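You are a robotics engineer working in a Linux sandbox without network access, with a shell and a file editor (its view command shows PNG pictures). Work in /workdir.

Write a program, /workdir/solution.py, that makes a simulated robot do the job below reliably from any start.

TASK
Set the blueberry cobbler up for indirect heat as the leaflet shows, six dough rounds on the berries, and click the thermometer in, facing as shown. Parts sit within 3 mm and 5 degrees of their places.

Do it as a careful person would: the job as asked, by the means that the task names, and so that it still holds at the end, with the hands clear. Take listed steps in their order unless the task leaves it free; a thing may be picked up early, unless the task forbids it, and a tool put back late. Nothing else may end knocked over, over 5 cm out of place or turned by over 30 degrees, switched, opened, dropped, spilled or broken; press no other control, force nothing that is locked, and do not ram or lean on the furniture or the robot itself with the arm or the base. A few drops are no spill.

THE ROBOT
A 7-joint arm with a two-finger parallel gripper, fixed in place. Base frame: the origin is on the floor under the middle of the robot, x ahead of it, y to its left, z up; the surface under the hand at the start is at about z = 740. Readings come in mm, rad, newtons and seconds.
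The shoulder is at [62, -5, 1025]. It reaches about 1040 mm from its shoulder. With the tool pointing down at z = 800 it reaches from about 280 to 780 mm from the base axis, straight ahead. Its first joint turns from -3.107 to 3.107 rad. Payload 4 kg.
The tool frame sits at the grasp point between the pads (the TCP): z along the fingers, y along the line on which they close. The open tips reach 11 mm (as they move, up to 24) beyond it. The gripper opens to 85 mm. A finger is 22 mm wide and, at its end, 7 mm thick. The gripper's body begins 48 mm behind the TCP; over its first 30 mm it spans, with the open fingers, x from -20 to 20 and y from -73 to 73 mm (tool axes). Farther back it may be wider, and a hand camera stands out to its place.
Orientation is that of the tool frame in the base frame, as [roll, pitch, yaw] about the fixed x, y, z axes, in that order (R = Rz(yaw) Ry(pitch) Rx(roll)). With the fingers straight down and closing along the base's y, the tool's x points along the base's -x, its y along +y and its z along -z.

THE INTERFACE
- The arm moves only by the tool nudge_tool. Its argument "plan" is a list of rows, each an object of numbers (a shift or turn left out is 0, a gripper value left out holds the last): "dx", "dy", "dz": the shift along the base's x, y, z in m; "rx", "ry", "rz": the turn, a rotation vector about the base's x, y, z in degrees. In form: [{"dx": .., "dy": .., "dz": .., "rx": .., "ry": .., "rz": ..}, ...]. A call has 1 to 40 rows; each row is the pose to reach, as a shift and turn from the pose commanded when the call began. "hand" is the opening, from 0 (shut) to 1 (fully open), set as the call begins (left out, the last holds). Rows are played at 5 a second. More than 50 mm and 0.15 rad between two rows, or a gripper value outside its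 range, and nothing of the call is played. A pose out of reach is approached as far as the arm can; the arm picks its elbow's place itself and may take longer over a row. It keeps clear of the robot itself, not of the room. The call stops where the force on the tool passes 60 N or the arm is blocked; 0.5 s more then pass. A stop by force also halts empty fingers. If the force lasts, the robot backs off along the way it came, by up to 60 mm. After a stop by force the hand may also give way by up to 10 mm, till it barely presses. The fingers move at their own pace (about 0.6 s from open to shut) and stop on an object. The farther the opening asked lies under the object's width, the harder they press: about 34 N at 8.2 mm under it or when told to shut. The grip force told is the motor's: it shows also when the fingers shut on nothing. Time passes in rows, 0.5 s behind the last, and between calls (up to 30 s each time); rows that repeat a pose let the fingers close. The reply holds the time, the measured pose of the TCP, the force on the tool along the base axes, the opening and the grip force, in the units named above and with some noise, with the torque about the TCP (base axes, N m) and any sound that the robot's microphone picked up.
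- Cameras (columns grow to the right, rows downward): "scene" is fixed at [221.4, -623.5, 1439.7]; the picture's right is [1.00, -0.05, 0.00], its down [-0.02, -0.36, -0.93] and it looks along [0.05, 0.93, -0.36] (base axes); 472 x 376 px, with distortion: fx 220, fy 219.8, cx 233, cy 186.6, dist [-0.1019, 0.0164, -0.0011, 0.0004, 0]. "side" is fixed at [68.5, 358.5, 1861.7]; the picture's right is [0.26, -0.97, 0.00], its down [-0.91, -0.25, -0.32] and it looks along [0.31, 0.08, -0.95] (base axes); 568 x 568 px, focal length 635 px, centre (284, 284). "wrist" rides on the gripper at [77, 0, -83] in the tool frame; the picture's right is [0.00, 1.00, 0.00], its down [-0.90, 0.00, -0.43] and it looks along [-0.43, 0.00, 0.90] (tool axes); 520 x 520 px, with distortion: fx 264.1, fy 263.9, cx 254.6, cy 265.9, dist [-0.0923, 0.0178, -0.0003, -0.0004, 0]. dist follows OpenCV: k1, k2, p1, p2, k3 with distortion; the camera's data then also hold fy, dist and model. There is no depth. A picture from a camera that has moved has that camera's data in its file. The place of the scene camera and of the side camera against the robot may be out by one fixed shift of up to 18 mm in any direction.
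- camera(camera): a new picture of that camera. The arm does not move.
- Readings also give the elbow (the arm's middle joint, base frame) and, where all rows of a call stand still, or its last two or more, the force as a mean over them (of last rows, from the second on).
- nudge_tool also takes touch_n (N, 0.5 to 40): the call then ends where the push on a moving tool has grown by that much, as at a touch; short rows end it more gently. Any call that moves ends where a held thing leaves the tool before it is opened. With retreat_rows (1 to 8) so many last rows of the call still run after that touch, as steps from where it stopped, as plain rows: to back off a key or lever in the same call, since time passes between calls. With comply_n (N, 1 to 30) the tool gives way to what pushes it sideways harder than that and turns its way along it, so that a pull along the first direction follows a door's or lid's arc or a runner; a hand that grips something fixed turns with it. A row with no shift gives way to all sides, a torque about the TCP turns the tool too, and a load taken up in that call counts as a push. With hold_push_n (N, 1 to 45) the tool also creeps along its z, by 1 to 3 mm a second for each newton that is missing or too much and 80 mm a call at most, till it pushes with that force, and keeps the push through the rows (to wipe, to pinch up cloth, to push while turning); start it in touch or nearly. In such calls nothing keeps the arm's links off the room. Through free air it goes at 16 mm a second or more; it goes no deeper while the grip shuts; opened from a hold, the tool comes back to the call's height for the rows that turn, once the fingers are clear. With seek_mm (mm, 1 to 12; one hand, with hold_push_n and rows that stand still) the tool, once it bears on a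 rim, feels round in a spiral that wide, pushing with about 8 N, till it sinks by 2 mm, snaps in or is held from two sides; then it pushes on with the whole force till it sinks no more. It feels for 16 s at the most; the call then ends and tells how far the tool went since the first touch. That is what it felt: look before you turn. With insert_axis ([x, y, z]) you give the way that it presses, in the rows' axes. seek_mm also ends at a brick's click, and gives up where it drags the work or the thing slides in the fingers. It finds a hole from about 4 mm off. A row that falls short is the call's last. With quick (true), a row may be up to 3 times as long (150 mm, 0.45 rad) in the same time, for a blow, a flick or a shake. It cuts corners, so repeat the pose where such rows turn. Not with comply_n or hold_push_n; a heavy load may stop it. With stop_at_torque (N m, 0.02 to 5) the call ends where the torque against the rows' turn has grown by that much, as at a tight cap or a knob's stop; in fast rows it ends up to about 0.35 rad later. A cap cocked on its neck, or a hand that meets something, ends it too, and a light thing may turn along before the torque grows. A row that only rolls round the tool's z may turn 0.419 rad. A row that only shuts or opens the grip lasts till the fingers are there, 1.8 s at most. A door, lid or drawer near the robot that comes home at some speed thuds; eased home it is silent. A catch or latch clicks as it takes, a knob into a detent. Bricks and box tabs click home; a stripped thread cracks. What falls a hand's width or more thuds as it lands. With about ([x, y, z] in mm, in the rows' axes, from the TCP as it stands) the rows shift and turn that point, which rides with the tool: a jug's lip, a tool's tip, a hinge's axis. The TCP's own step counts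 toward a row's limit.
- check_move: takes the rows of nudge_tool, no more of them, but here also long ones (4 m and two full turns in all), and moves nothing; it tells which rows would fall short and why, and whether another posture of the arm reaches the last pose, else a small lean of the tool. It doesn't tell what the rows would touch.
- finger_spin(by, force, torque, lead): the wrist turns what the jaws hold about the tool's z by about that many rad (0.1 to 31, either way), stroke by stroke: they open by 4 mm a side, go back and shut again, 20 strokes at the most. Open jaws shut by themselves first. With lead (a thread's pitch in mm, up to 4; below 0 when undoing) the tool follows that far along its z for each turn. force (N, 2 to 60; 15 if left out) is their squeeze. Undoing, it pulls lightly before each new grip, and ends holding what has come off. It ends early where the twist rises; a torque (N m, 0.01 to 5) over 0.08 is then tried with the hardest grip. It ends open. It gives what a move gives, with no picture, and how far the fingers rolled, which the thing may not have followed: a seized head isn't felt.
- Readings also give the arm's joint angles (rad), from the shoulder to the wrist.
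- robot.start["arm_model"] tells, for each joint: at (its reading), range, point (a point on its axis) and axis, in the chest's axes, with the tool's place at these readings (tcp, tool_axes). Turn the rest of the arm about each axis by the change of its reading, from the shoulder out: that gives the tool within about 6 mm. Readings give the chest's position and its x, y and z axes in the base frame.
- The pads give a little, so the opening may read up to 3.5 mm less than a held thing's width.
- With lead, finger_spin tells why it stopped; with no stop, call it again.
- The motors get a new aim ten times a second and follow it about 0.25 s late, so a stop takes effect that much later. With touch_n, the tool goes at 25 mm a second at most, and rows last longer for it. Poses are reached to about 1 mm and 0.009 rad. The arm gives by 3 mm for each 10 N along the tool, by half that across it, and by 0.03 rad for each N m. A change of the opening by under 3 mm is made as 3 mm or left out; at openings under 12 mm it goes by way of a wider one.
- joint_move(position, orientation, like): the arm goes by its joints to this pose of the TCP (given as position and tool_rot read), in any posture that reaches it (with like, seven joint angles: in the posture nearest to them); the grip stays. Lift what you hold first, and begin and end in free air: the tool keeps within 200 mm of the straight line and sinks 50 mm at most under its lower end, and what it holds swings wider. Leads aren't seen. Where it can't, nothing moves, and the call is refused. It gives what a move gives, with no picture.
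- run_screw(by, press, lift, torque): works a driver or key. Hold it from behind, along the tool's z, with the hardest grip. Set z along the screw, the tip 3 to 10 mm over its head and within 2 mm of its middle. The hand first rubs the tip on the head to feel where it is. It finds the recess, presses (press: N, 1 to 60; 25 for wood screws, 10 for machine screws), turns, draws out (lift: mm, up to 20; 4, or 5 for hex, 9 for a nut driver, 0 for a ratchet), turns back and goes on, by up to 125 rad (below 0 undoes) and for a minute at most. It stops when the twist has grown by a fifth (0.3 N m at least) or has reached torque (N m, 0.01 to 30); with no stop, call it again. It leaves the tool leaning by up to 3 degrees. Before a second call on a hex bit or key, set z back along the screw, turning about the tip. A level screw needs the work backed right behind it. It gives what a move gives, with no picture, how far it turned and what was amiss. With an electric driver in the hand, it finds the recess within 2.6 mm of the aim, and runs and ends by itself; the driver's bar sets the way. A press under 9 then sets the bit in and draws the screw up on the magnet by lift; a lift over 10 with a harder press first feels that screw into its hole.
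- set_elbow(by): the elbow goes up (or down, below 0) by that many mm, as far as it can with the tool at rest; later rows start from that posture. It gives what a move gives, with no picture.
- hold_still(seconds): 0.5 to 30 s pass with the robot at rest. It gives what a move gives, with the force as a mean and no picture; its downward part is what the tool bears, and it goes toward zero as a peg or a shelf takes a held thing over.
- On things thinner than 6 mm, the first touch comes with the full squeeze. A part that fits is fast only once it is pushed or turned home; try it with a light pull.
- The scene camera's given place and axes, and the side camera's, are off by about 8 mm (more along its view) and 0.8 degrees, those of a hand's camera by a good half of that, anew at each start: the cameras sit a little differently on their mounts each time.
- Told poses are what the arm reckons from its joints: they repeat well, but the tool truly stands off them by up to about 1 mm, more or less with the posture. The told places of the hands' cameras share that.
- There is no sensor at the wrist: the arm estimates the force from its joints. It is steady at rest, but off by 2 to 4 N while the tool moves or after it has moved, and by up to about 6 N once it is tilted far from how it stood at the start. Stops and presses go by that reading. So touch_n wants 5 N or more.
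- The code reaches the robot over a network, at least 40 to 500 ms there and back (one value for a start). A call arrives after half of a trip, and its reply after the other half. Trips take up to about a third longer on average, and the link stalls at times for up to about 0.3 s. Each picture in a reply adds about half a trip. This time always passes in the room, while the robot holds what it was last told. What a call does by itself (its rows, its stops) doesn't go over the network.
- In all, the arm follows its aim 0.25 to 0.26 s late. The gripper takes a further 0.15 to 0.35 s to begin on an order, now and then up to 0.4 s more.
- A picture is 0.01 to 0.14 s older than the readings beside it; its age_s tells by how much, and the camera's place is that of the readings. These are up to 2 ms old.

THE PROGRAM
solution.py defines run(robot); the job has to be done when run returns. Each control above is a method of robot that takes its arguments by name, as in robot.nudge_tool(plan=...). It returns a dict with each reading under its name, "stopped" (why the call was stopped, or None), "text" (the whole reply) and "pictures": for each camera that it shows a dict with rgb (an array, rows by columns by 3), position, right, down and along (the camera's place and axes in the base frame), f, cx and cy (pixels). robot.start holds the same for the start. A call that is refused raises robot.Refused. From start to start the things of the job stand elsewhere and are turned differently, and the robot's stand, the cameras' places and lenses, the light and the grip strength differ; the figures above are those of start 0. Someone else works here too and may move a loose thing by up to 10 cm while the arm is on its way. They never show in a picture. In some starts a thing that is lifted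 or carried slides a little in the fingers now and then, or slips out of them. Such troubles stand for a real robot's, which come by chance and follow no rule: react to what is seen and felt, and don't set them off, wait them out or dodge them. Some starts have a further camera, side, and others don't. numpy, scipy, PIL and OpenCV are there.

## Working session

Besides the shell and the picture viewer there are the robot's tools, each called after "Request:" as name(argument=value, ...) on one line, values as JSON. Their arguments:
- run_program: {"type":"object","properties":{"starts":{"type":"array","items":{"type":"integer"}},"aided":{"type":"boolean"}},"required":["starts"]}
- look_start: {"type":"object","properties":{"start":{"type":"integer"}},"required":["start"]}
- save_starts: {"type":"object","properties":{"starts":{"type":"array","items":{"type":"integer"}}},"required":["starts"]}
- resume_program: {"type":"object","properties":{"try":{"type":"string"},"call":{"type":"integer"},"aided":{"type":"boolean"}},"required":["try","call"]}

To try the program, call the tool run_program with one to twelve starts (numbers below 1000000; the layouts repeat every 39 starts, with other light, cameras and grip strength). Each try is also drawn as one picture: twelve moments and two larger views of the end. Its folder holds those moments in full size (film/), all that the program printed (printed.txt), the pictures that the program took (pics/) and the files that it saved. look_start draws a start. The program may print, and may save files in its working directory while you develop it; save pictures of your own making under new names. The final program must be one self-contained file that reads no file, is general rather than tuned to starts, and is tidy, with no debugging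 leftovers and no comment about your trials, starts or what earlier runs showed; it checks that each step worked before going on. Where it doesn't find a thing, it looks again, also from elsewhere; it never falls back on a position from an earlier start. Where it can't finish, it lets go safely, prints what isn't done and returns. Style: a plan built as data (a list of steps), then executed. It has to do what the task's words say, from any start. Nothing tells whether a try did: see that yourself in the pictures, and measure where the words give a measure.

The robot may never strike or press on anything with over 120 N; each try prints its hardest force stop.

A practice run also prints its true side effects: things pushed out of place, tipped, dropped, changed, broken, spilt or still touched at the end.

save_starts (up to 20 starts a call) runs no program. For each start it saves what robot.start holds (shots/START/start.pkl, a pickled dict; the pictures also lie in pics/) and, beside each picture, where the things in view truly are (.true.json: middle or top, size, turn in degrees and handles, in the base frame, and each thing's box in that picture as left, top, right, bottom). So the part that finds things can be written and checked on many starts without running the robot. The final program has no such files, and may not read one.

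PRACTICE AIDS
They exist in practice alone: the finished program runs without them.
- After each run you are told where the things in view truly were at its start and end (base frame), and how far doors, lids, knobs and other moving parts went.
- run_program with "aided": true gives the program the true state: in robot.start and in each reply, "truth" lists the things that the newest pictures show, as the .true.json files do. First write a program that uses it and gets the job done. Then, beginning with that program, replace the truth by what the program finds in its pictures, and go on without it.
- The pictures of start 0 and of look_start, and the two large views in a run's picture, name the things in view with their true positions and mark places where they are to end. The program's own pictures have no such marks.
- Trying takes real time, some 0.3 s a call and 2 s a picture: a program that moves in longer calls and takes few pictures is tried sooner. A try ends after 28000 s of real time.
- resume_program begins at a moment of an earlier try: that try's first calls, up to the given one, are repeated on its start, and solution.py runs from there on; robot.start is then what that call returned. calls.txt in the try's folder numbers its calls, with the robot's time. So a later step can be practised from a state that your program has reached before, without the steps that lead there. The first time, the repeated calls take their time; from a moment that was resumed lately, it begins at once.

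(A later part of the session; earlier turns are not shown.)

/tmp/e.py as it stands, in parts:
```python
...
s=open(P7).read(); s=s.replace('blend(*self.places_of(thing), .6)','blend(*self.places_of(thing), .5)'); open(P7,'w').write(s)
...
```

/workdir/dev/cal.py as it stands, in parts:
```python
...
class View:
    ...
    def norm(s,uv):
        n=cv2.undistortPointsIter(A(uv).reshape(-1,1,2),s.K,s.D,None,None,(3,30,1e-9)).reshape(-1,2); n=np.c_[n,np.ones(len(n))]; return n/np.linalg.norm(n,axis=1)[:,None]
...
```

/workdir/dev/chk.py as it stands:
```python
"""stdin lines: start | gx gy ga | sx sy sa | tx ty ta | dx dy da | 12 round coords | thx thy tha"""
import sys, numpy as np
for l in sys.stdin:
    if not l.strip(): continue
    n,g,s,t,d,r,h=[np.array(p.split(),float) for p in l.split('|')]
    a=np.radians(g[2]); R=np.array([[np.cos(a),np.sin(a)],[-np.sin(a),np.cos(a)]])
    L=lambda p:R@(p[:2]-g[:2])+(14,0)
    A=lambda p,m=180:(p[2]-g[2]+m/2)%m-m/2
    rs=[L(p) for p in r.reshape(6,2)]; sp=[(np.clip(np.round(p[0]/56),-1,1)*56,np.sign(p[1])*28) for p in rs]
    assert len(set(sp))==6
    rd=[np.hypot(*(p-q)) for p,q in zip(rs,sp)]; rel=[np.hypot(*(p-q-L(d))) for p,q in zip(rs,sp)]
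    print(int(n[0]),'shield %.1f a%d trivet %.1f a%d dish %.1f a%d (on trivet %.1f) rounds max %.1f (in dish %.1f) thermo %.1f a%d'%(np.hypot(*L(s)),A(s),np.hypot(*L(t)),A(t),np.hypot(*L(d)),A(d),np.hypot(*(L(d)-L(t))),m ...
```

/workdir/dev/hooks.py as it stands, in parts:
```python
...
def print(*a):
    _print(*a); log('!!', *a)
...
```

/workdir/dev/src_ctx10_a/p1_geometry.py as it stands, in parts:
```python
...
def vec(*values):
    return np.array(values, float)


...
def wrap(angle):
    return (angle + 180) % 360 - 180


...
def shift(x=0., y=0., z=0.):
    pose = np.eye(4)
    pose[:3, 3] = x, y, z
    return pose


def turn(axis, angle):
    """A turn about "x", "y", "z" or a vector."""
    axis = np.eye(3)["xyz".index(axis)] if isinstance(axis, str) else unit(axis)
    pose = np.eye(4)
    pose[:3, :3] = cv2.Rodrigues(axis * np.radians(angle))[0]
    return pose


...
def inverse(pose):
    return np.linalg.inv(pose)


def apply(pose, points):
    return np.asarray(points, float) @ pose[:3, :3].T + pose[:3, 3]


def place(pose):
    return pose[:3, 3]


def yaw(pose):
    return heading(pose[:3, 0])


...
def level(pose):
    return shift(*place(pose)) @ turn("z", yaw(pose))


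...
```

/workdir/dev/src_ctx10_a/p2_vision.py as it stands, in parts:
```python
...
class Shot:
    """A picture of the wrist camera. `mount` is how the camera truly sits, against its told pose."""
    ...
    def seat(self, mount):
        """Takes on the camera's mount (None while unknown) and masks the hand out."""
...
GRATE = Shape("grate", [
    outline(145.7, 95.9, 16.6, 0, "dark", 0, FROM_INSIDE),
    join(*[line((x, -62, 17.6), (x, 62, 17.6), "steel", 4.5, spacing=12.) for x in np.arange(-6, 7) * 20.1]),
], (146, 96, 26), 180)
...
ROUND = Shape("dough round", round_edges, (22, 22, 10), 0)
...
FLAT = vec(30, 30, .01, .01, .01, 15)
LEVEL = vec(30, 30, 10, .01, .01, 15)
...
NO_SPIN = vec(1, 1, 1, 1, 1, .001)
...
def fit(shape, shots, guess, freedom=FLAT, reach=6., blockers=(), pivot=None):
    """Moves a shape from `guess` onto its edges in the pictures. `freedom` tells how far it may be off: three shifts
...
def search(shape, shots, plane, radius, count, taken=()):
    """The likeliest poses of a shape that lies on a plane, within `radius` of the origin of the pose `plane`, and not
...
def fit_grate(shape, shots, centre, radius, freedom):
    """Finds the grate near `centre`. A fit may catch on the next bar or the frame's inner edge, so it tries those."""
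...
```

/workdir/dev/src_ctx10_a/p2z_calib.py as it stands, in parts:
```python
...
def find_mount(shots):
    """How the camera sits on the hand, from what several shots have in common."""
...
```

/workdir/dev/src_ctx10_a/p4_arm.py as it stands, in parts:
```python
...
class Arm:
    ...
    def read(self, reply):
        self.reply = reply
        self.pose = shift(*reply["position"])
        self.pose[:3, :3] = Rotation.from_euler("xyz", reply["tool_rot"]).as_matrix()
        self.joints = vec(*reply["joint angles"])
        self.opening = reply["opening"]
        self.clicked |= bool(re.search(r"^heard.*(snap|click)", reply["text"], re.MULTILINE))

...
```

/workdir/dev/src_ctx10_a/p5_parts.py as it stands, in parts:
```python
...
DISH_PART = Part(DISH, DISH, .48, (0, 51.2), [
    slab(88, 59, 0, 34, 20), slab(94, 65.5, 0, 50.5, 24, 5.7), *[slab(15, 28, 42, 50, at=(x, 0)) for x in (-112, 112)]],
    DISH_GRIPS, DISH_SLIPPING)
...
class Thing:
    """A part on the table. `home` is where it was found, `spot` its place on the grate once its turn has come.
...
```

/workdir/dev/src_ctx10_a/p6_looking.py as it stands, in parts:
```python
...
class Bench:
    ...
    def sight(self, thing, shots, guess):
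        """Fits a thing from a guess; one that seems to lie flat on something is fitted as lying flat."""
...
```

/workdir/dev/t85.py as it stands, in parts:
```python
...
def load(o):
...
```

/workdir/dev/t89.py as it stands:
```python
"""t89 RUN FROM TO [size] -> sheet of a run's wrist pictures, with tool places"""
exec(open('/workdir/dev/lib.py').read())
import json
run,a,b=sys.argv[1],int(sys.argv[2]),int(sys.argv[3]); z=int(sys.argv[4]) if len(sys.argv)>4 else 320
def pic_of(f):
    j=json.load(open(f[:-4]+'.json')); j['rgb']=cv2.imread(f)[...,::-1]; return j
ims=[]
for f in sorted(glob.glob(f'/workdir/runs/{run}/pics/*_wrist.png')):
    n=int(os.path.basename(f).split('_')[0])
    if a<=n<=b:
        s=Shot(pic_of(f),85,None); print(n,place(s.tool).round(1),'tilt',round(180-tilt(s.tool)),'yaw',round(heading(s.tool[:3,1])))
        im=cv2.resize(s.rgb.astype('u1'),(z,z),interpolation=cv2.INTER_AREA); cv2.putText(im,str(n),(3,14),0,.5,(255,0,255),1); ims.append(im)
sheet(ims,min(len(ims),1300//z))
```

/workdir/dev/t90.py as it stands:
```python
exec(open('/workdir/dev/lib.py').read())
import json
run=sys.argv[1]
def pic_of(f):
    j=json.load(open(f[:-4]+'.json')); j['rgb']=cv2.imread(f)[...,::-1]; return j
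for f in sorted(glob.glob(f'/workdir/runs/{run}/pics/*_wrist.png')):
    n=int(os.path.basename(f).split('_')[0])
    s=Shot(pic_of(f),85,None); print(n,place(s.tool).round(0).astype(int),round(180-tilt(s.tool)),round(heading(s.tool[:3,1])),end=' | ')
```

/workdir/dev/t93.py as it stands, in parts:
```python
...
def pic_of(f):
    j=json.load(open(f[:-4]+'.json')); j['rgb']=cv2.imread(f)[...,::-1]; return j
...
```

```bash
cd /workdir && cat > dev/r056.txt <<'EOF'
150 | 493 437 -87 | 494 450 93 | 493 450 -87 | 492 451 93 | 520 452 468 393 460 505 524 397 517 509 464 449 | 423 302 -87
151 | 556 425 -90 | 556 439 -90 | 555 439 -90 | 554 439 90 | 582 496 583 440 527 383 526 495 527 438 582 383 | 478 294 -90
152 | 494 422 84 | 491 410 84 | 492 410 -96 | 492 409 -97 | 458 357 520 406 471 468 526 462 465 413 514 350 | 585 544 84
153 | 516 -443 -179 | 531 -441 -179 | 531 -442 1 | 530 -442 2 | 476 -470 472 -414 529 -414 588 -469 531 -470 584 -411 | 383 -366 -179
154 | 523 -423 -179 | 537 -424 -179 | 538 -423 1 | 538 -423 1 | 482 -395 594 -393 538 -395 539 -451 483 -450 596 -449 | 391 -347 -179
155 | 480 435 -90 | 480 448 -90 | 482 448 -90 | 480 449 -90 | 507 392 453 393 507 448 507 504 454 505 452 447 | 402 304 -90
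156 | 545 508 -91 | 547 522 89 | 546 522 -91 | 546 523 89 | 518 523 574 522 573 466 519 580 517 467 576 578 | 465 378 -91
157 | 547 419 -88 | 548 435 92 | 548 435 92 | 547 433 92 | 517 489 521 376 520 431 576 434 577 378 573 490 | 474 286 -88
158 | 497 439 -92 | 496 454 88 | 497 454 -92 | 496 454 88 | 522 397 470 511 466 399 526 510 524 453 469 454 | 414 311 -92
EOF
python3 dev/chk.py < dev/r056.txt
python3 dev/t90.py 056_start149 | tr '|' '\n' | awk '$1>215 && $1<320' | sed -E 's/\[ */[/; s/ +/ /g' | tr '\n' '|'
```

```text
150 shield 2.0 a0 trivet 1.2 a0 dish 0.3 a0 (on trivet 1.4) rounds max 1.4 (in dish 1.2) thermo 1.2 a0
151 shield 0.0 a0 trivet 1.0 a0 dish 2.0 a0 (on trivet 1.0) rounds max 2.2 (in dish 1.4) thermo 0.5 a0
152 shield 2.5 a0 trivet 2.0 a0 dish 1.1 a-1 (on trivet 1.0) rounds max 2.0 (in dish 1.4) thermo 0.4 a0
153 shield 2.0 a0 trivet 1.3 a0 dish 0.8 a1 (on trivet 1.0) rounds max 3.2 (in dish 2.5) thermo 1.7 a0
154 shield 1.2 a0 trivet 1.0 a0 dish 1.0 a0 (on trivet 0.0) rounds max 2.6 (in dish 2.0) thermo 0.3 a0
155 shield 1.0 a0 trivet 2.2 a0 dish 0.0 a0 (on trivet 2.2) rounds max 2.0 (in dish 2.0) thermo 0.5 a0
156 shield 1.8 a0 trivet 0.8 a0 dish 1.3 a0 (on trivet 1.0) rounds max 1.9 (in dish 1.1) thermo 0.9 a0
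157 shield 2.5 a0 trivet 2.5 a0 dish 0.5 a0 (on trivet 2.2) rounds max 1.8 (in dish 1.4) thermo 0.4 a0
158 shield 1.8 a0 trivet 1.1 a0 dish 1.8 a0 (on trivet 1.0) rounds max 2.5 (in dish 1.4) thermo 0.6 a0
 219 [437 -209 823] 0 -120 | 226 [556 -471 860] 0 137 | 230 [496 -385 965] 10 -178 | 232 [539 -294 864] 10 -154 | 234 [570 -215 865] 10 -119 | 238 [594 -298 833] 0 -127 | 240 [594 -297 798] 0 -128 | 245 [490 -421 901] 0 -131 | 249 [404 -421 982] 10 -134 | 252 [489 -336 981] 10 -134 | 254 [446 -378 986] 10 -134 | 258 [544 -453 908] 10 -128 | 260 [617 -358 907] 10 -128 | 263 [731 -403 955] 28 -121 | 265 [747 -215 987] 10 -107 | 267 [421 -198 986] 10 -119 | 269 [127 -204 986] 10 -161 | 271 [122 -511 986] 10 -173 | 273 [442 -403 986] 10 -136 | 276 [556 -581 885] 21 -172 | 278 [621 -528 857] 16 -138 | 282 [405 -421 981] 10 -134 | 284 [488 -335 981] 10 -134 | 287 [446 -379 987] 10 -134 | 291 [543 -453 908] 10 -128 | 293 [618 -358 909] 10 -128 | 297 [245 -578 872] 10 -156 | 299 [356 -529 871] 10 -156 | 304 [731 -403 956] 28 -121 | 306 [747 -215 987] 10 -107 | 308 [421 -198 986] 10 -118 | 310 [127 -203 986] 10 -162 | 312 [122 -511 986] 10 -173 | 314 [442 -403 986] 10 -136 | 317 [552 -589 877] 21 -172 | 319 [619 -536 849] 16 -138 |
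```

```bash
cd /workdir && python3 dev/t89.py 056_start149 232 254 400 >/dev/null; sed -n '228,243p' runs/056_start149/calls.txt; ls runs/056_start149/film
```

```text
228 470.3 s joint_move
229 470.6 s camera
230 473.5 s joint_move
231 473.8 s camera
232 477.0 s joint_move
233 477.3 s camera
234 480.0 s joint_move
235 480.3 s camera
236 487.6 s joint_move
237 487.9 s camera
238 490.7 s joint_move
239 491.2 s camera
240 499.4 s nudge_tool
241 502.4 s joint_move
242 504.1 s nudge_tool
243 504.4 s camera
00_0s.png
01_48s.png
02_91s.png
03_130s.png
04_184s.png
05_263s.png
06_329s.png
07_462s.png
08_645s.png
09_846s.png
10_948s.png
11_1061s.png
```

View /workdir/dev/v2.png

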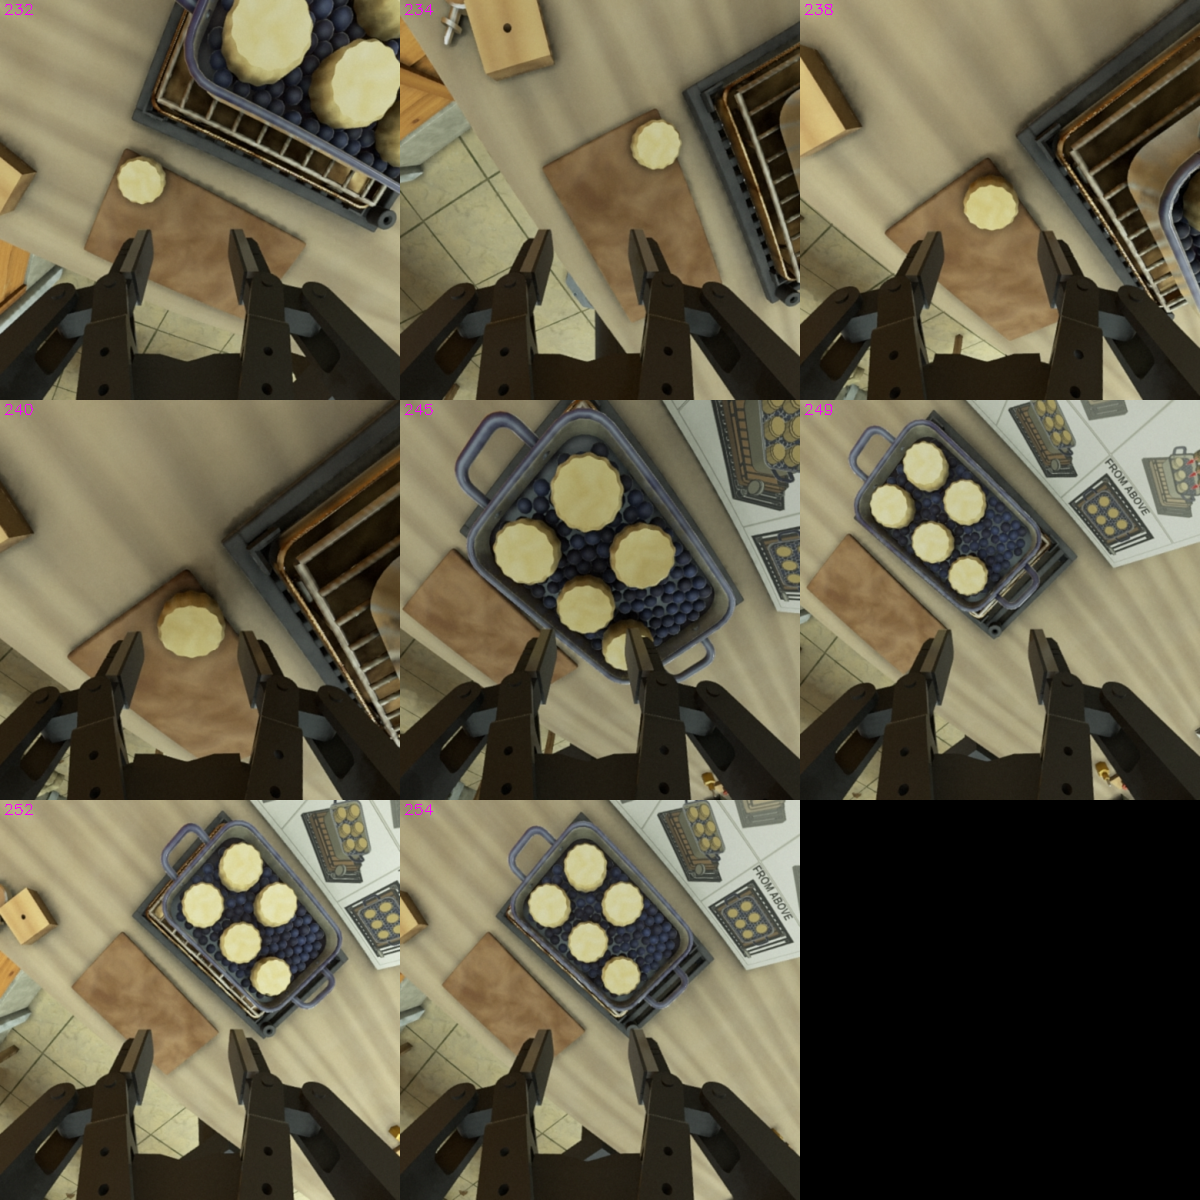

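```bash
cd /workdir && cat build.py; echo ------; cat dev/hooks.py | cut -c1-220; echo ------; grep -h -B4 -A5 "isn't in the fingers" runs/053_start128/log.txt | cut -c1-200 | head -24
```

```text
"""build.py [final] | [resume RUN AIM-PART]"""
import glob, sys, pickle
src = ''.join(open(f).read() for f in sorted(glob.glob('/workdir/src/p*.py')))
if 'final' in sys.argv:
    src = ''.join(l for l in src.splitlines(True) if not l.rstrip().endswith('#dev'))
else:
    src += open('/workdir/dev/hooks.py').read()
    if 'resume' in sys.argv:
        f = open(f'/workdir/runs/{sys.argv[2]}/states.pkl', 'rb')
        while True:
            s = pickle.load(f)
            if sys.argv[3] in s['aim']: break
        src += 'RESUME = %r\n' % pickle.dumps(s)
        calls = [l.split() for l in open(f'/workdir/runs/{sys.argv[2]}/calls.txt')]
        print(s['aim'], s['t'], [c for c in calls if abs(float(c[1]) - s['t']) < 1])
if 'drops' in sys.argv: src += 'DROPS = %s\n' % sys.argv[sys.argv.index('drops') + 1]
if 'exp' in sys.argv: src += open(sys.argv[sys.argv.index('exp') + 1]).read()
compile(src, 'solution.py', 'exec')
open('/workdir/solution.py', 'w').write(src)
------


# ---- dev hooks
import pickle, time, os
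np.set_printoptions(precision=1, suppress=True, linewidth=250)
DEV = dict(n=0, truth=[], arm=None, log=None)
RESUME = None
def fmt(v):
    if isinstance(v, (float, np.floating)): return '%.2f' % v
    if isinstance(v, (tuple, list)): return '(' + ' '.join(fmt(x) for x in v) + ')'
    return str(v)
def log(*a):
    if DEV['log'] is None: DEV['log'] = open('log.txt', 'a')
    DEV['log'].write(' '.join(fmt(x) for x in a) + '\n'); DEV['log'].flush()
_print = print
def print(*a):
    _print(*a); log('!!', *a)
def dev_shot(arm, reply, shot):
    DEV['n'] += 1; DEV['truth'] = reply.get('truth') or []
    pic = dict(reply['pictures']['wrist']); pic['rgb'] = cv2.imencode('.png', pic['rgb'])[1]
    with open('shots.pkl', 'ab') as f: pickle.dump(dict(n=DEV['n'], pic=pic, opening=arm.opening, mount=arm.mount, truth=DEV['truth'], tool=arm.pose, t=arm.reply['time_s']), f)
def dev_nudge(arm, poses, options):
    if arm.reply['elbow'][2] < 1080 and gap(poses[0], poses[-1])[0] > 30: log('    elbow', arm.reply['elbow'], arm.joints)
    r = arm.reply; heard = [l for l in r['text'].splitlines() if l.startswith('heard')]
    if r['stopped'] or heard or 'out of reach' in r['text']:
        log('    nudge', r['time_s'], str(r['stopped'])[:50], heard, 'reach!' * ('out of reach' in r['text']), gap(arm.pose, poses[-1]), r['wrist_force'], r['opening'], r['gripper_force'])
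def true_of(thing, pose):
    key = {'heat shield': 'shield', 'dough round': 'round', 'grate': 'baking', 'block': 'stand'}.get(thing.name, thing.name)
    mid = apply(pose, {'thermometer': (15.5, 0, 0), 'leaflet': (0, 96, 132), 'grate': (0, 0, 17), 'dough round': (0, 0, 0)}.get(thing.name, (0, 0, thing.part.shape.size[2] / 2)))
    L = [t for t in DEV['truth'] if key in t['name']]
    if not L: return ''
    t = min(L, key=lambda t: np.linalg.norm(mid - t['centre']))
    return 'err %s yaw %.1f truetilt %s' % (mid - t['centre'], 0 if thing.name == 'dough round' else wrap(2 * (yaw(pose) - t['yaw'] - 90 * (thing.name == 'thermometer'))) / 2, t['tilt'])
def dev_truth(tag, thing):
    log('  #%d' % DEV['n'], tag, thing.name, place(thing.pose), 'tilt %.1f' % tilt(thing.pose), true_of(thing, thing.pose))
def dev_seek(thing, sightings):
    log('    seek', thing.name, sorted([s.support for s in sightings])[::-1][:6])
def dev_hold(job, before, seen):
    h = job.hold
    log('  #%d' % DEV['n'], 'hold', seen, job.arm.opening, job.arm.reply['gripper_force'], true_of(h.thing, h.thing.pose))
    with open('holds.pkl', 'ab') as f: pickle.dump(dict(n=DEV['n'], kind='hold', name=h.thing.name, expected=job.arm.pose @ before, seen=h.thing.pose), f)
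def dev_extra(job, kind):
    job.arm.shoot(); h = job.hold
    log('  #%d' % DEV['n'], kind, true_of(h.thing, job.arm.pose @ h.offset))
    with open('holds.pkl', 'ab') as f: pickle.dump(dict(n=DEV['n'], kind=kind, name=h.thing.name, expected=job.arm.pose @ h.offset, grate=job.grate.pose), f)
def dev_inspect(job, thing, sighting):
    DEV.setdefault('seen', {}); key = (thing.name, thing.spot); m = job.miss(thing)
    if abs(DEV['seen'].get(key, -9) - m) < .5 and sighting.support > thing.part.sure: return
    DEV['seen'][key] = m
    log('  #%d' % DEV['n'], 'sits', thing.name, thing.spot, sighting.support, 'miss', job.miss(thing), (place(thing.pose) - place(job.places_of(thing)[0]))[:2], true_of(thing, sighting.pose))
PARTS = {p.shape.name: p for p in (GRATE_PART, SHIELD_PART, TRIVET_PART, DISH_PART, ROUND_PART, THERMOMETER_PART, BOARD_PART, BLOCK_PART, LEAFLET_PART)}
def dev_step(job, step):
    log('==', step and step.aim, 't', job.arm.reply['time_s'])
    state = dict(aim=step and step.aim, t=job.arm.reply['time_s'], mount=job.arm.mount, table=job.table, area=job.area, walls=[tuple(w) for w in job.walls], things=[(t.name, t.pose, t.spot) for t in job.things])
    with open('states.pkl', 'ab') as f: pickle.dump(state, f)
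def dev_start(job, plan):
    if RESUME is None: return plan
    s = pickle.loads(RESUME); job.arm.mount = s['mount']; job.table = s['table']; job.area = s['area'].reshape(-1, 2); job.walls = [Solid(*w) for w in s['walls']]
    for n, pose, spot in s['things']:
        t = Thing(PARTS[n], pose); t.spot = spot; t.home = pose; job.things.append(t)
    job.grate = job.things[0]
    return plan[[p.aim for p in plan].index(s['aim']):]
DROPS = {}
def dev_drag(job, thing):
    if DROPS.get('drag') and thing.part is DISH_PART and not DEV.get('dragged'):
        DEV['dragged'] = 1; tv, = job.all_of(TRIVET_PART); P = tv.turned_like(job.front()); job.arm.set_opening(0)
        s = 1 if job.grate.pose[0, 3] % 2 < 1 else -1
        tool = lambda x: P @ pads(hand(90, 12), (s * x, -52, 22), 0)
        job.travel(shift(z=70) @ tool(122)); job.arm.go(tool(122), speed=50); job.arm.follow([tool(111.5)], 10)
        job.arm.go(tool(124), shift(z=70) @ tool(124), speed=50); log('  DRAG')
def dev_drop(job, way):
    """DROPS: name -> how many of its carries are cut short by opening the fingers."""
    h = job.hold; arm = job.arm
    rng = DEV.setdefault('rng', np.random.default_rng(int(abs(job.grate.pose[0, 3]) * 1000) + DROPS.get('seed', 0)))
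    done = DEV.setdefault('dropped', set())
    if id(h.thing) in done or rng.random() > DROPS.get(h.thing.name, 0): return
    done.add(id(h.thing)); k = int(rng.integers(2, 25))
    if not (arm.follow(way[:1]) and arm.follow(way[1:k + 1])): return job.see_hold()
    arm.nudge([blend(way[k - 1], way[k], 1 + min(1, 7 / (1e-6 + gap(way[k - 1], way[k])[1])))], hand=min(arm.opening + 14, 85) / FULL_OPENING)
    arm.nudge([arm.pose] * 3, hand=min(arm.opening + 6, 85) / FULL_OPENING)
    log('  DROP', h.thing.name, k, place(arm.pose @ h.offset) - (0, 0, job.table))
    job.give_up_hold()
------
  #12 there heat shield 52 0.90 (0.90 0.17)
  shut 2.60 33.30 (1.90 0.90 1.80) [-0.1  0.1  0.1]
    nudge 75.20 stopped in row 6: the held thing left the tool; th ()  (15.20 0.08) (3.30 0.00 0.70) 0.00 30.60
  lost 0.00 30.60
!! Trouble with the heat shield on the grate: the heat shield isn't in the fingers.
    seek heat shield (0.87 0.87 0.87 0.74 0.69 0.68)
    seek heat shield (0.82 0.82 0.70 0.65 0.64 0.62)
  #14 top heat shield [ 894.  -417.7  740.3] tilt 0.0 err [-0.   1.3  0.3] yaw -0.3 truetilt 0
  way 14.00
  grip heat shield lean 45 (0.30 0.59)
--
    nudge 283.90 stopped in row 3: the held thing left the tool; th ()  (0.42 0.00) (0.70 -0.30 1.10) 43.20 5.20
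  shut 41.20 0.50 (-0.40 -0.70 0.70) [-0.  -0.   0.8]
  #45 round 0.30 41.20 0.00 err [-1.6  1.5 42.2] yaw 0.0 truetilt 0
  lost 41.20 0.00
!! Trouble with the front middle dough round: the dough round isn't in the fingers.
    seek dough round (0.94 0.92 0.92 0.92 0.90 0.35)
    seek dough round (0.93 0.92 0.92 0.92 0.92 0.29)
  #49 top dough round [ 491.8 -194.4  758.7] tilt 5.0 err [-0.2  0.6  0.7] yaw 0.0 truetilt 0
  way 20.00
  grip dough round lean 12 (0.12 0.21)
```

```bash
cd /workdir && cat > dev/t95.py <<'EOF'
"""where lost rounds (real slips and test drops) ended, in the frame of the grate with y away from the robot"""
import glob,re,pickle,numpy as np,os,sys
np.set_printoptions(precision=0,suppress=True,linewidth=200)
for d in sorted(glob.glob('/workdir/runs/0[345]*')):
    if not os.path.exists(d+'/log.txt') or int(d[14:17])<38: continue
    L=open(d+'/log.txt').read().splitlines()
    ev=[i for i,l in enumerate(L) if "the dough round isn't in the fingers" in l]
    if not ev: continue
    S={}
    f=open(d+'/shots.pkl','rb')
    while True:
        try: s=pickle.load(f); s.pop('pic'); S[s['n']]=s
        except EOFError: break
    g=next((t for s in S.values() for t in s['truth'] if 'baking' in t['name']),None)
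    if g is None: continue
    a=np.radians(g['yaw']); R=np.array([[np.cos(a),np.sin(a),0],[-np.sin(a),np.cos(a),0],[0,0,1]]); c=np.r_[g['centre'][:2],740]
    cc=c+R.T@(-14,0,0)
    if (R@(c-(60,0,740)))[1]<0: R[:2]*=-1
    F=lambda p:R@(np.array(p)-cc)
    for i in ev:
        kind='test' if any('DROP' in l for l in L[i-3:i]) else 'real'
        m=next((re.search(r'#(\d+) round ([\d.]+) ([\d.]+) ([\d.]+) (.*)',l) for l in L[i-3:i] if re.search(r'#\d+ round',l)),None)
        at=F(S[int(m.group(1))]['tool'][:3,3]) if m else None
        if kind=='test': at=F(np.array(re.search(r'\[(.*)\]',[l for l in L[i-3:i] if 'DROP' in l][0]).group(1).split(),float)+(0,0,740))
        src=next((re.search(r'\[(.*?)\]',l).group(1) for l in L[:i][::-1] if re.search('(top|near) dough',l)),None)
        nxt=next((l for l in L[i:] if 'top dough' in l),None)
        end=F(np.array(re.search(r'\[(.*?)\]',nxt).group(1).split(),float)) if nxt else None
        force=next((l.split()[2] for l in L[:i][::-1] if l.startswith('  shut')),'')
        print(d[14:].replace('_start','/'),kind,'from',F(np.array(src.split(),float))[:2],'at',at,'end',end,'tilt',nxt and nxt.split('truetilt')[-1][:5],'F',force)
EOF
python3 dev/t95.py | sed -E 's/\. / /g; s/\.\]/]/g; s/ +/ /g; s/\[ /[/g'
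```

```text
038/27 real from [-145 -252] at [-145 -251 160] end None tilt None F 2.40
038/33 real from [-169 -244] at [54 26 158] end [65 36 88] tilt 180 F 1.10
039/15 test from [148 -270] at [130 -239 44] end [134 -247 8] tilt 0 F 1.20
039/15 test from [138 -171] at [-55 -30 126] end [-73 -12 94] tilt 158 F 1.10
039/15 test from [49 -255] at [54 -104 106] end [59 -116 23] tilt 90 F 1.00
039/15 test from [-57 -242] at [-5 5 126] end [-33 7 89] tilt 180 F 0.50
039/15 test from [20 -168] at [-9 -95 115] end [-3 -139 8] tilt 156 F 1.40
039/15 test from [-56 -157] at [37 -4 125] end [16 -18 104] tilt 0 F 1.40
039/19 test from [173 -230] at [29 -62 125] end [39 -110 11] tilt 150 F 2.20
039/19 test from [256 19] at [35 -15 125] end [44 -34 85] tilt 0 F 0.90
039/19 test from [-46 -166] at [-17 -126 77] end [-16 -126 5] tilt 14 F 1.80
039/19 test from [-81 -241] at [-34 -86 125] end [-49 -172 10] tilt 180 F 2.00
039/19 real from [-50 -174] at [-48 -175 82] end [-31 -217 10] tilt 180 F 0.10
039/19 test from [30 -163] at [5 -106 116] end [91 -122 5] tilt 16 F 1.10
039/19 test from [33 -236] at [56 26 126] end [66 15 85] tilt 0 F 0.70
039/23 test from [-356 -267] at [-0 -30 125] end [-20 -36 107] tilt 90 F 1.90
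039/23 real from [301 163] at [-0 -30 118] end None tilt None F 2.10
039/32 test from [-132 -235] at [-83 -157 58] end [-58 -216 11] tilt 180 F 0.80
039/32 real from [5 -28] at [-1 -28 161] end [6 -25 90] tilt 180 F 1.70
039/32 real from [3 -30] at [7 -24 162] end [7 -26 89] tilt 180 F 1.50
039/32 real from [7 -29] at [-1 -29 161] end [8 -28 88] tilt 180 F 0.20
039/32 real from [8 -30] at [4 -27 163] end [10 -28 88] tilt 180 F 0.60
039/32 test from [58 -165] at [38 -142 48] end [42 -147 8] tilt 0 F 1.20
039/32 real from [42 -147] at [42 -148 83] end [41 -147 8] tilt 0 F 0.10
039/32 test from [53 -239] at [54 -187 48] end [54 -194 8] tilt 0 F 1.10
039/32 test from [-17 -187] at [-4 -35 126] end [5 -130 8] tilt 159 F 1.50
039/32 test from [-23 -260] at [-54 29 125] end [-59 31 86] tilt 0 F 1.30
039/32 real from [-101 -145] at None end [-100 -144 8] tilt 0 F 0.60
039/32 test from [-100 -144] at [24 -8 125] end [19 -8 107] tilt 77 F 2.20
040/23 test from [-356 -267] at [-237 -189 50] end [-248 -199 32] tilt 0 F 1.70
040/23 test from [12 -249] at [-14 -167 58] end [-2 -134 24] tilt 51 F 0.80
040/23 test from [88 -242] at [56 -30 136] end [56 4 95] tilt 0 F 1.20
040/23 test from [-168 -228] at [-120 -155 81] end [-127 -138 14] tilt 16 F 2.30
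040/23 test from [205 -16] at [-2 17 136] end [12 21 114] tilt 0 F 1.40
040/23 test from [-4 -171] at [23 -81 145] end [62 -129 14] tilt 16 F 0.70
040/25 test from [6 -245] at [2 -66 135] end [18 -117 30] tilt 95 F 1.50
040/27 test from [-144 -252] at [-96 -177 50] end [-112 -191 14] tilt 13 F 3.20
040/27 test from [142 -166] at [-48 -33 136] end [144 -167 18] tilt 20 F 0.10
040/27 test from [-98 -145] at [-47 -106 115] end [-28 -174 18] tilt 180 F 1.20
040/27 test from [84 -224] at [10 -3 136] end [31 36 95] tilt 180 F 1.40
040/32 test from [-132 -235] at [-93 -174 59] end [-80 -233 18] tilt 180 F 0.50
040/32 test from [58 -165] at [-4 -91 145] end [-80 -118 21] tilt 58 F 1.30
040/32 test from [53 -239] at [55 -98 136] end [55 -216 18] tilt 180 F 1.20
040/32 real from [339 133] at [184 44 129] end [306 113 10] tilt 0 F 1.00
040/32 real from [306 113] at [58 -27 159] end [72 -30 107] tilt 90 F 1.10
040/32 real from [371 96] at [371 99 66] end [372 96 10] tilt 180 F 0.00
040/32 real from [336 131] at [335 131 73] end [336 132 10] tilt 0 F 0.00
040/32 real from [-101 -145] at [-101 -145 83] end [-100 -144 17] tilt 0 F 1.20
040/32 test from [-100 -145] at [-34 -28 135] end None tilt None F 1.30
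043/57 real from [58 -27] at [55 -28 159] end [52 -13 94] tilt 0 F 1.90
043/64 real from [136 -230] at [136 -230 74] end [131 -191 22] tilt 90 F 1.20
044/57 real from [25 -266] at [24 -274 81] end [28 -267 17] tilt 22 F 1.60
044/64 real from [128 -145] at [130 -147 81] end [128 -145 16] tilt 12 F 1.00
045/60 real from [-129 -239] at [-119 -234 78] end [-128 -240 17] tilt 19 F 0.70
045/66 real from [-98 -146] at [-98 -146 81] end [-98 -145 16] tilt 20 F 0.70
045/66 real from [-98 -145] at [-98 -145 81] end [-97 -144 14] tilt 20 F 0.40
046/69 test from [-22 -154] at [59 -22 135] end [52 -10 107] tilt 90 F 0.10
046/69 test from [-169 -228] at [-132 -185 50] end [-147 -184 10] tilt 0 F 1.60
046/70 test from [120 -259] at [-49 -37 135] end [-44 -6 94] tilt 0 F 2.10
046/70 test from [-2 -161] at [5 -137 86] end [-8 -119 12] tilt 14 F 2.10
046/71 test from [-133 -236] at [-83 -159 58] end [-61 -201 18] tilt 180 F 1.30
046/71 real from [434 55] at [438 56 77] end [372 43 10] tilt 0 F 0.90
046/72 test from [-169 -245] at [-114 -178 70] end [-193 -204 22] tilt 90 F 1.50
048/88 real from [74 -239] at [74 -239 82] end [83 -180 18] tilt 0 F 0.10
048/88 real from [-47 -149] at [-44 -151 82] end [-46 -147 18] tilt 0 F 1.10
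048/89 real from [-1 -232] at [1 25 160] end [1 26 94] tilt 0 F 0.90
048/90 real from [-16 -243] at [-6 -71 158] end [-15 -205 17] tilt 0 F 1.50
048/91 real from [27 -279] at [6 -82 159] end [13 -120 11] tilt 0 F 1.30
049/97 real from [258 19] at [23 -18 159] end [57 -24 94] tilt 0 F 0.50
050/107 real from [-32 -269] at [51 -42 158] end [16 -168 24] tilt 34 F 2.20
052/109 real from [-124 -239] at [-124 -239 57] end [-126 -238 17] tilt 21 F 16.00
052/109 real from [130 -157] at [-55 27 158] end [-69 29 100] tilt 21 F 1.20
053/124 real from [88 -174] at [1 28 160] end [-3 23 107] tilt 90 F 1.60
053/128 real from [112 -257] at [113 -260 85] end [111 -256 19] tilt 0 F 0.50
```

```bash
cd /workdir && cat > dev/t96.py <<'EOF'
"""re-measure the end state of unaided runs from the last picture; compare with the pasted truths"""
exec(open('/workdir/dev/t93.py').read().split("def one")[0])
rows=[(r,l) for r in sys.argv[1:] for l in open(f'/workdir/dev/r{r}.txt') if l.strip()]
class B(Bench):
    def __init__(s,z): s.table=z
def one(a):
    r,l=a; n,g,s,t,d,rs,h=[np.array(p.split(),float) for p in l.split('|')]
    fs=sorted(glob.glob(f'/workdir/runs/{r}_start{int(n[0])}/pics/*_wrist.png'))[1:]
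    S=[Shot(pic_of(f),85.2,None) for f in fs[:9]]; mount=find_mount(S)
    for x in S: x.seat(mount)
    G0=fit_grate(GRATE,S[1:6],vec(*g[:2],740),60,LEVEL).pose; G0=level(G0); G0=G0 if abs(wrap(yaw(G0)-g[2]))<90 else G0@turn('z',180)
    shot=Shot(pic_of(fs[-1]),34,mount)
    G=fit(GRATE._replace(edges=GRATE.edges[:1]),[shot],G0,FLAT,5.,[(G0@shift(-14,0,51.2),(92,64,50))]).pose
    D=B(G0[2,3]).sight(Thing(DISH_PART),[shot],G@shift(-14,0,51.2)).pose
    T=shift(*g[:2],740)@turn('z',g[2]); out=[]
    for p in rs.reshape(6,2):
        tr=apply(inverse(T),(*p,835))[:2]+(14,0); sp=vec(np.clip(np.round(tr[0]/56),-1,1)*56,np.sign(tr[1])*28)
        m=fit(ROUND,[shot],G@shift(*sp+(-14,0),95.2),FLAT*NO_SPIN).pose
        out.append((sp,tr-sp,place(inverse(G)@m)[:2]+(14,0)-sp,place(inverse(G0)@m)[:2]+(14,0)-sp))
    return dict(n=int(n[0]),G0=np.r_[place(inverse(T)@G0),wrap(yaw(G0)-g[2])],G=np.r_[place(inverse(T)@G)[:2],wrap(yaw(G)-g[2])],
                dish=(apply(inverse(T),(*d[:2],0))[:2]+(14,0),place(inverse(G)@D)[:2]+(14,0)),r=np.array(sorted(out,key=lambda o:tuple(o[0]))))
from multiprocessing import Pool
with Pool(4) as p: R=p.map(one,rows)
pickle.dump(R,open('/workdir/dev/ends.pkl','wb'))
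np.set_printoptions(precision=2)
for x in R:
    e=x['r'][:,2]-x['r'][:,1]
    print(x['n'],'grate survey',x['G0'],'last',x['G'],'| measured max %.1f true max %.1f'%(np.hypot(*x['r'][:,2].T).max(),np.hypot(*x['r'][:,1].T).max()),'mean err',e.mean(0))
A=np.array([x['r'] for x in R])
print('spots',A[0,:,0].tolist())
for k,name in((1,'true miss'),(2,'measured miss')): print(name,'mean',A[:,:,k].mean(0).ravel(),'sd',A[:,:,k].reshape(-1,2).std(0))
for k,name in((2,'err (last grate)'),(3,'err (survey grate)')): e=A[:,:,k]-A[:,:,1]; print(name,'mean',e.mean(0).ravel(),'sd',e.reshape(-1,2).std(0),'common sd',e.mean(1).std(0))
E=np.array([x['dish'][1]-x['dish'][0] for x in R]); print('dish err',E.mean(0),E.std(0))
EOF
OMP_NUM_THREADS=1 OPENBLAS_NUM_THREADS=1 timeout 570 python3 dev/t96.py 054 055 056 | sed -E 's/ +/ /g'
```

```text
129 grate survey [-1.35 0.17 0.6 -0.21] last [-1.52 0.2 -0.23] | measured max 1.5 true max 2.5 mean err [ 0.57 -0.24]
130 grate survey [-0.49 -1.51 -0.26 0.37] last [-0.78 -1.26 0.41] | measured max 1.7 true max 3.0 mean err [0.15 0.45]
131 grate survey [-1.4 -0.11 -0.22 0.01] last [-1.39 -0.57 0.07] | measured max 0.8 true max 1.7 mean err [0.85 0.02]
132 grate survey [-0.7 -0.3 -0.35 0.29] last [-1.06 0.07 0.23] | measured max 1.7 true max 2.5 mean err [ 0.83 -0.66]
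133 grate survey [-0. 0.3 0.56 -0.51] last [ 0. 0.08 -0.43] | measured max 2.0 true max 1.9 mean err [ 0.64 -0.48]
134 grate survey [-0.61 -0.35 -0.15 0.13] last [-0.74 -0.04 0.14] | measured max 0.9 true max 2.1 mean err [ 0.58 -0.03]
135 grate survey [-0.88 -1.52 -0.06 -0.09] last [-1.44 -1.27 -0.08] | measured max 1.8 true max 1.8 mean err [ 0.91 -0.34]
136 grate survey [ 0.41 -0.38 -0.31 -0.5 ] last [ 0.31 -0.79 -0.48] | measured max 1.2 true max 1.4 mean err [-0.24 -0.5 ]
137 grate survey [ 0.39 -0.48 -0.81 -0.05] last [ 0.35 -0.48 0.04] | measured max 1.9 true max 2.1 mean err [ 0.21 -0.23]
138 grate survey [-0.77 -0.9 -0.2 -0.32] last [-0.65 -0.83 -0.24] | measured max 1.9 true max 2.1 mean err [ 0.15 -0.4 ]
139 grate survey [ 0.19 0.45 -0.62 -0.5 ] last [-0.23 0.46 -0.45] | measured max 2.2 true max 1.8 mean err [ 0.78 -0.57]
140 grate survey [-0.55 0.16 -0.26 0.26] last [-1.21 -0.03 0.33] | measured max 2.1 true max 2.6 mean err [ 0.72 -0.45]
141 grate survey [-0.14 0.43 0.51 -0.26] last [-0.59 0.29 -0.26] | measured max 1.0 true max 1.5 mean err [ 0.46 -0.42]
142 grate survey [-0.41 -0.37 -0.26 0.02] last [-0.79 -0.53 0.01] | measured max 1.8 true max 2.2 mean err [ 0.67 -0.15]
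143 grate survey [-0.09 0.13 -0.74 0.03] last [-0.15 -0.01 0.1 ] | measured max 1.4 true max 1.4 mean err [ 0.1 -0.22]
144 grate survey [-0.71 -1.38 0.48 0.11] last [-1.09 -1.29 0.13] | measured max 1.5 true max 2.2 mean err [0.4 0.13]
145 grate survey [ 0.25 0.11 -1.1 0.11] last [-0.07 0.22 0.19] | measured max 1.3 true max 1.5 mean err [0.37 0.13]
146 grate survey [ 0.21 -0.83 -1.1 0.08] last [-0.12 -0.9 0.11] | measured max 1.5 true max 1.5 mean err [ 0.7 -0.07]
147 grate survey [ 0.34 -1. -1.15 0.38] last [ 0.05 -1.61 0.39] | measured max 1.2 true max 1.8 mean err [0.39 0.45]
148 grate survey [ 1.88 0.56 -1.04 -0.15] last [ 2.02 0.42 -0.04] | measured max 1.7 true max 1.7 mean err [-0.45 0. ]
150 grate survey [ 0.24 -1.01 0.2 0.34] last [-0.01 -1.06 0.34] | measured max 2.0 true max 1.4 mean err [ 0.47 -0.34]
151 grate survey [ 0.12 -0.89 -0.08 0.33] last [ 0.07 -1.1 0.4 ] | measured max 1.6 true max 2.2 mean err [0.31 0.68]
152 grate survey [ 0.52 1.04 0.02 -0.11] last [ 0.79 1.2 -0.1 ] | measured max 1.6 true max 2.0 mean err [-0.35 0.1 ]
153 grate survey [ 0.96 -2.65 0.9 0.01] last [ 0.4 -2.39 0.07] | measured max 2.3 true max 3.2 mean err [-0.08 0.56]
154 grate survey [-1.44 0.55 -0.77 0.1 ] last [-2.02 -0.16 0.19] | measured max 1.7 true max 2.6 mean err [ 1.39 -0.01]
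155 grate survey [ 1.37 0.42 -0.39 0. ] last [1.28 0.09 0.12] | measured max 1.9 true max 2.0 mean err [ 0.17 -0.12]
156 grate survey [ 0.16 -0.18 0.37 -0.04] last [-0.46 0.19 0. ] | measured max 0.9 true max 1.9 mean err [ 0.63 -0.73]
157 grate survey [-0.54 0.68 0.1 0.06] last [-0.46 0.45 0.09] | measured max 1.9 true max 1.8 mean err [ 0.67 -0.53]
158 grate survey [ 0.15 -1.82 -0.71 0.04] last [ 0.13 -1.73 0.1 ] | measured max 1.5 true max 2.5 mean err [0.45 0.7 ]
spots [[-56.0, -28.0], [-56.0, 28.0], [-0.0, -28.0], [-0.0, 28.0], [56.0, -28.0], [56.0, 28.0]]
true miss mean [-0.38 -0.18 -0.59 -0.06 -0.04 0.2 -0.36 -0.14 -0.55 -0.19 -0.47 -0.09] sd [1.05 0.97]
measured miss mean [-0.06 -0.32 -0.24 -0.07 0.32 -0.39 0.17 0.12 -0.11 -0.36 0.12 -0.13] sd [0.86 0.74]
err (last grate) mean [ 0.31 -0.13 0.35 -0.01 0.36 -0.59 0.53 0.25 0.44 -0.17 0.59 -0.03] sd [0.5 0.55] common sd [0.39 0.39]
err (survey grate) mean [ 0.11 -0.24 0.11 -0.12 0.15 -0.66 0.28 0.19 0.23 -0.19 0.34 -0.06] sd [0.46 0.61] common sd [0.34 0.46]
dish err [ 0.76 -0.14] [0.49 0.44]
```

```bash
cd /workdir && cat > dev/t97.py <<'EOF'
import glob,pickle,numpy as np,os
def errs(g,a,big,rs):
    a=np.radians(a); R=np.array([[np.cos(a),np.sin(a)],[-np.sin(a),np.cos(a)]]); L=lambda p:R@(np.array(p[:2])-g[:2])+(14,0)
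    rs=np.array([L(p) for p in rs]); return np.vstack([[L(p) for p in big],rs-np.c_[np.clip(np.round(rs[:,0]/56),-1,1)*56,np.sign(rs[:,1])*28]])
U,A=[],[]
for r in('054','055','056'):
    for l in open(f'dev/r{r}.txt'):
        n,g,s,t,d,rs,h=[np.array(p.split(),float) for p in l.split('|')]; U.append(errs(g,g[2],[s,t,d],rs.reshape(6,2)))
for d in sorted(sum((glob.glob('runs/'+p+'*') for p in '048 049 050 052 053'.split()),[])):
    if not os.path.exists(d+'/shots.pkl') or 'Done' not in open(d+'/printed.txt').read(): continue
    f=open(d+'/shots.pkl','rb')
    while True:
        try: T=pickle.load(f)['truth']
        except EOFError: break
    k=lambda w:[t for t in T if w in t['name']]
    try: e=errs(np.array(k('baking')[0]['centre']),k('baking')[0]['yaw'],[k(w)[0]['centre'] for w in('shield','trivet','dish')],[t['centre'] for t in k('round')])
    except IndexError: continue
    if e.shape==(9,2): A.append(e)
for name,E in(('unaided',U),('aided',A),('all',U+A)):
    E=np.array(E); print(name,len(E),'mean x',E[...,0].mean().round(2))
    for s in(0,.2,.3,.4,.6):
        m=np.linalg.norm(E+(s,0),axis=-1).max(1); print('  shift',s,'mean worst %.2f'%m.mean(),'>2.5:',(m>2.5).sum(),'>=2.95:',(m>=2.95).sum(),'max %.1f'%m.max())
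EOF
python3 dev/t97.py; grep -n "STACK" src/*.py | cut -c1-170
```

```text
unaided 29 mean x -0.44
  shift 0 mean worst 2.15 >2.5: 6 >=2.95: 2 max 3.2
  shift 0.2 mean worst 2.11 >2.5: 3 >=2.95: 1 max 3.3
  shift 0.3 mean worst 2.09 >2.5: 3 >=2.95: 1 max 3.3
  shift 0.4 mean worst 2.08 >2.5: 3 >=2.95: 1 max 3.4
  shift 0.6 mean worst 2.08 >2.5: 5 >=2.95: 1 max 3.5
aided 41 mean x -0.26
  shift 0 mean worst 1.95 >2.5: 4 >=2.95: 0 max 2.8
  shift 0.2 mean worst 1.93 >2.5: 5 >=2.95: 0 max 2.7
  shift 0.3 mean worst 1.92 >2.5: 6 >=2.95: 0 max 2.6
  shift 0.4 mean worst 1.93 >2.5: 6 >=2.95: 0 max 2.7
  shift 0.6 mean worst 1.97 >2.5: 5 >=2.95: 0 max 2.9
all 70 mean x -0.34
  shift 0 mean worst 2.03 >2.5: 10 >=2.95: 2 max 3.2
  shift 0.2 mean worst 2.00 >2.5: 8 >=2.95: 1 max 3.3
  shift 0.3 mean worst 1.99 >2.5: 9 >=2.95: 1 max 3.3
  shift 0.4 mean worst 1.99 >2.5: 9 >=2.95: 1 max 3.4
  shift 0.6 mean worst 2.01 >2.5: 10 >=2.95: 1 max 3.5
src/p7_job.py:12:STACK = vec(-14, 0, 0)
src/p7_job.py:339:        by_grate = self.grate.pose @ shift(*STACK + (*thing.spot, thing.part.levels[-1]))
src/p7_job.py:352:        centre = apply(self.grate.pose, STACK + GRATE_TOP * UP)
```

```bash
cd /workdir; cmp solution.py dev/final_056.py && echo same
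```

```text
same
```

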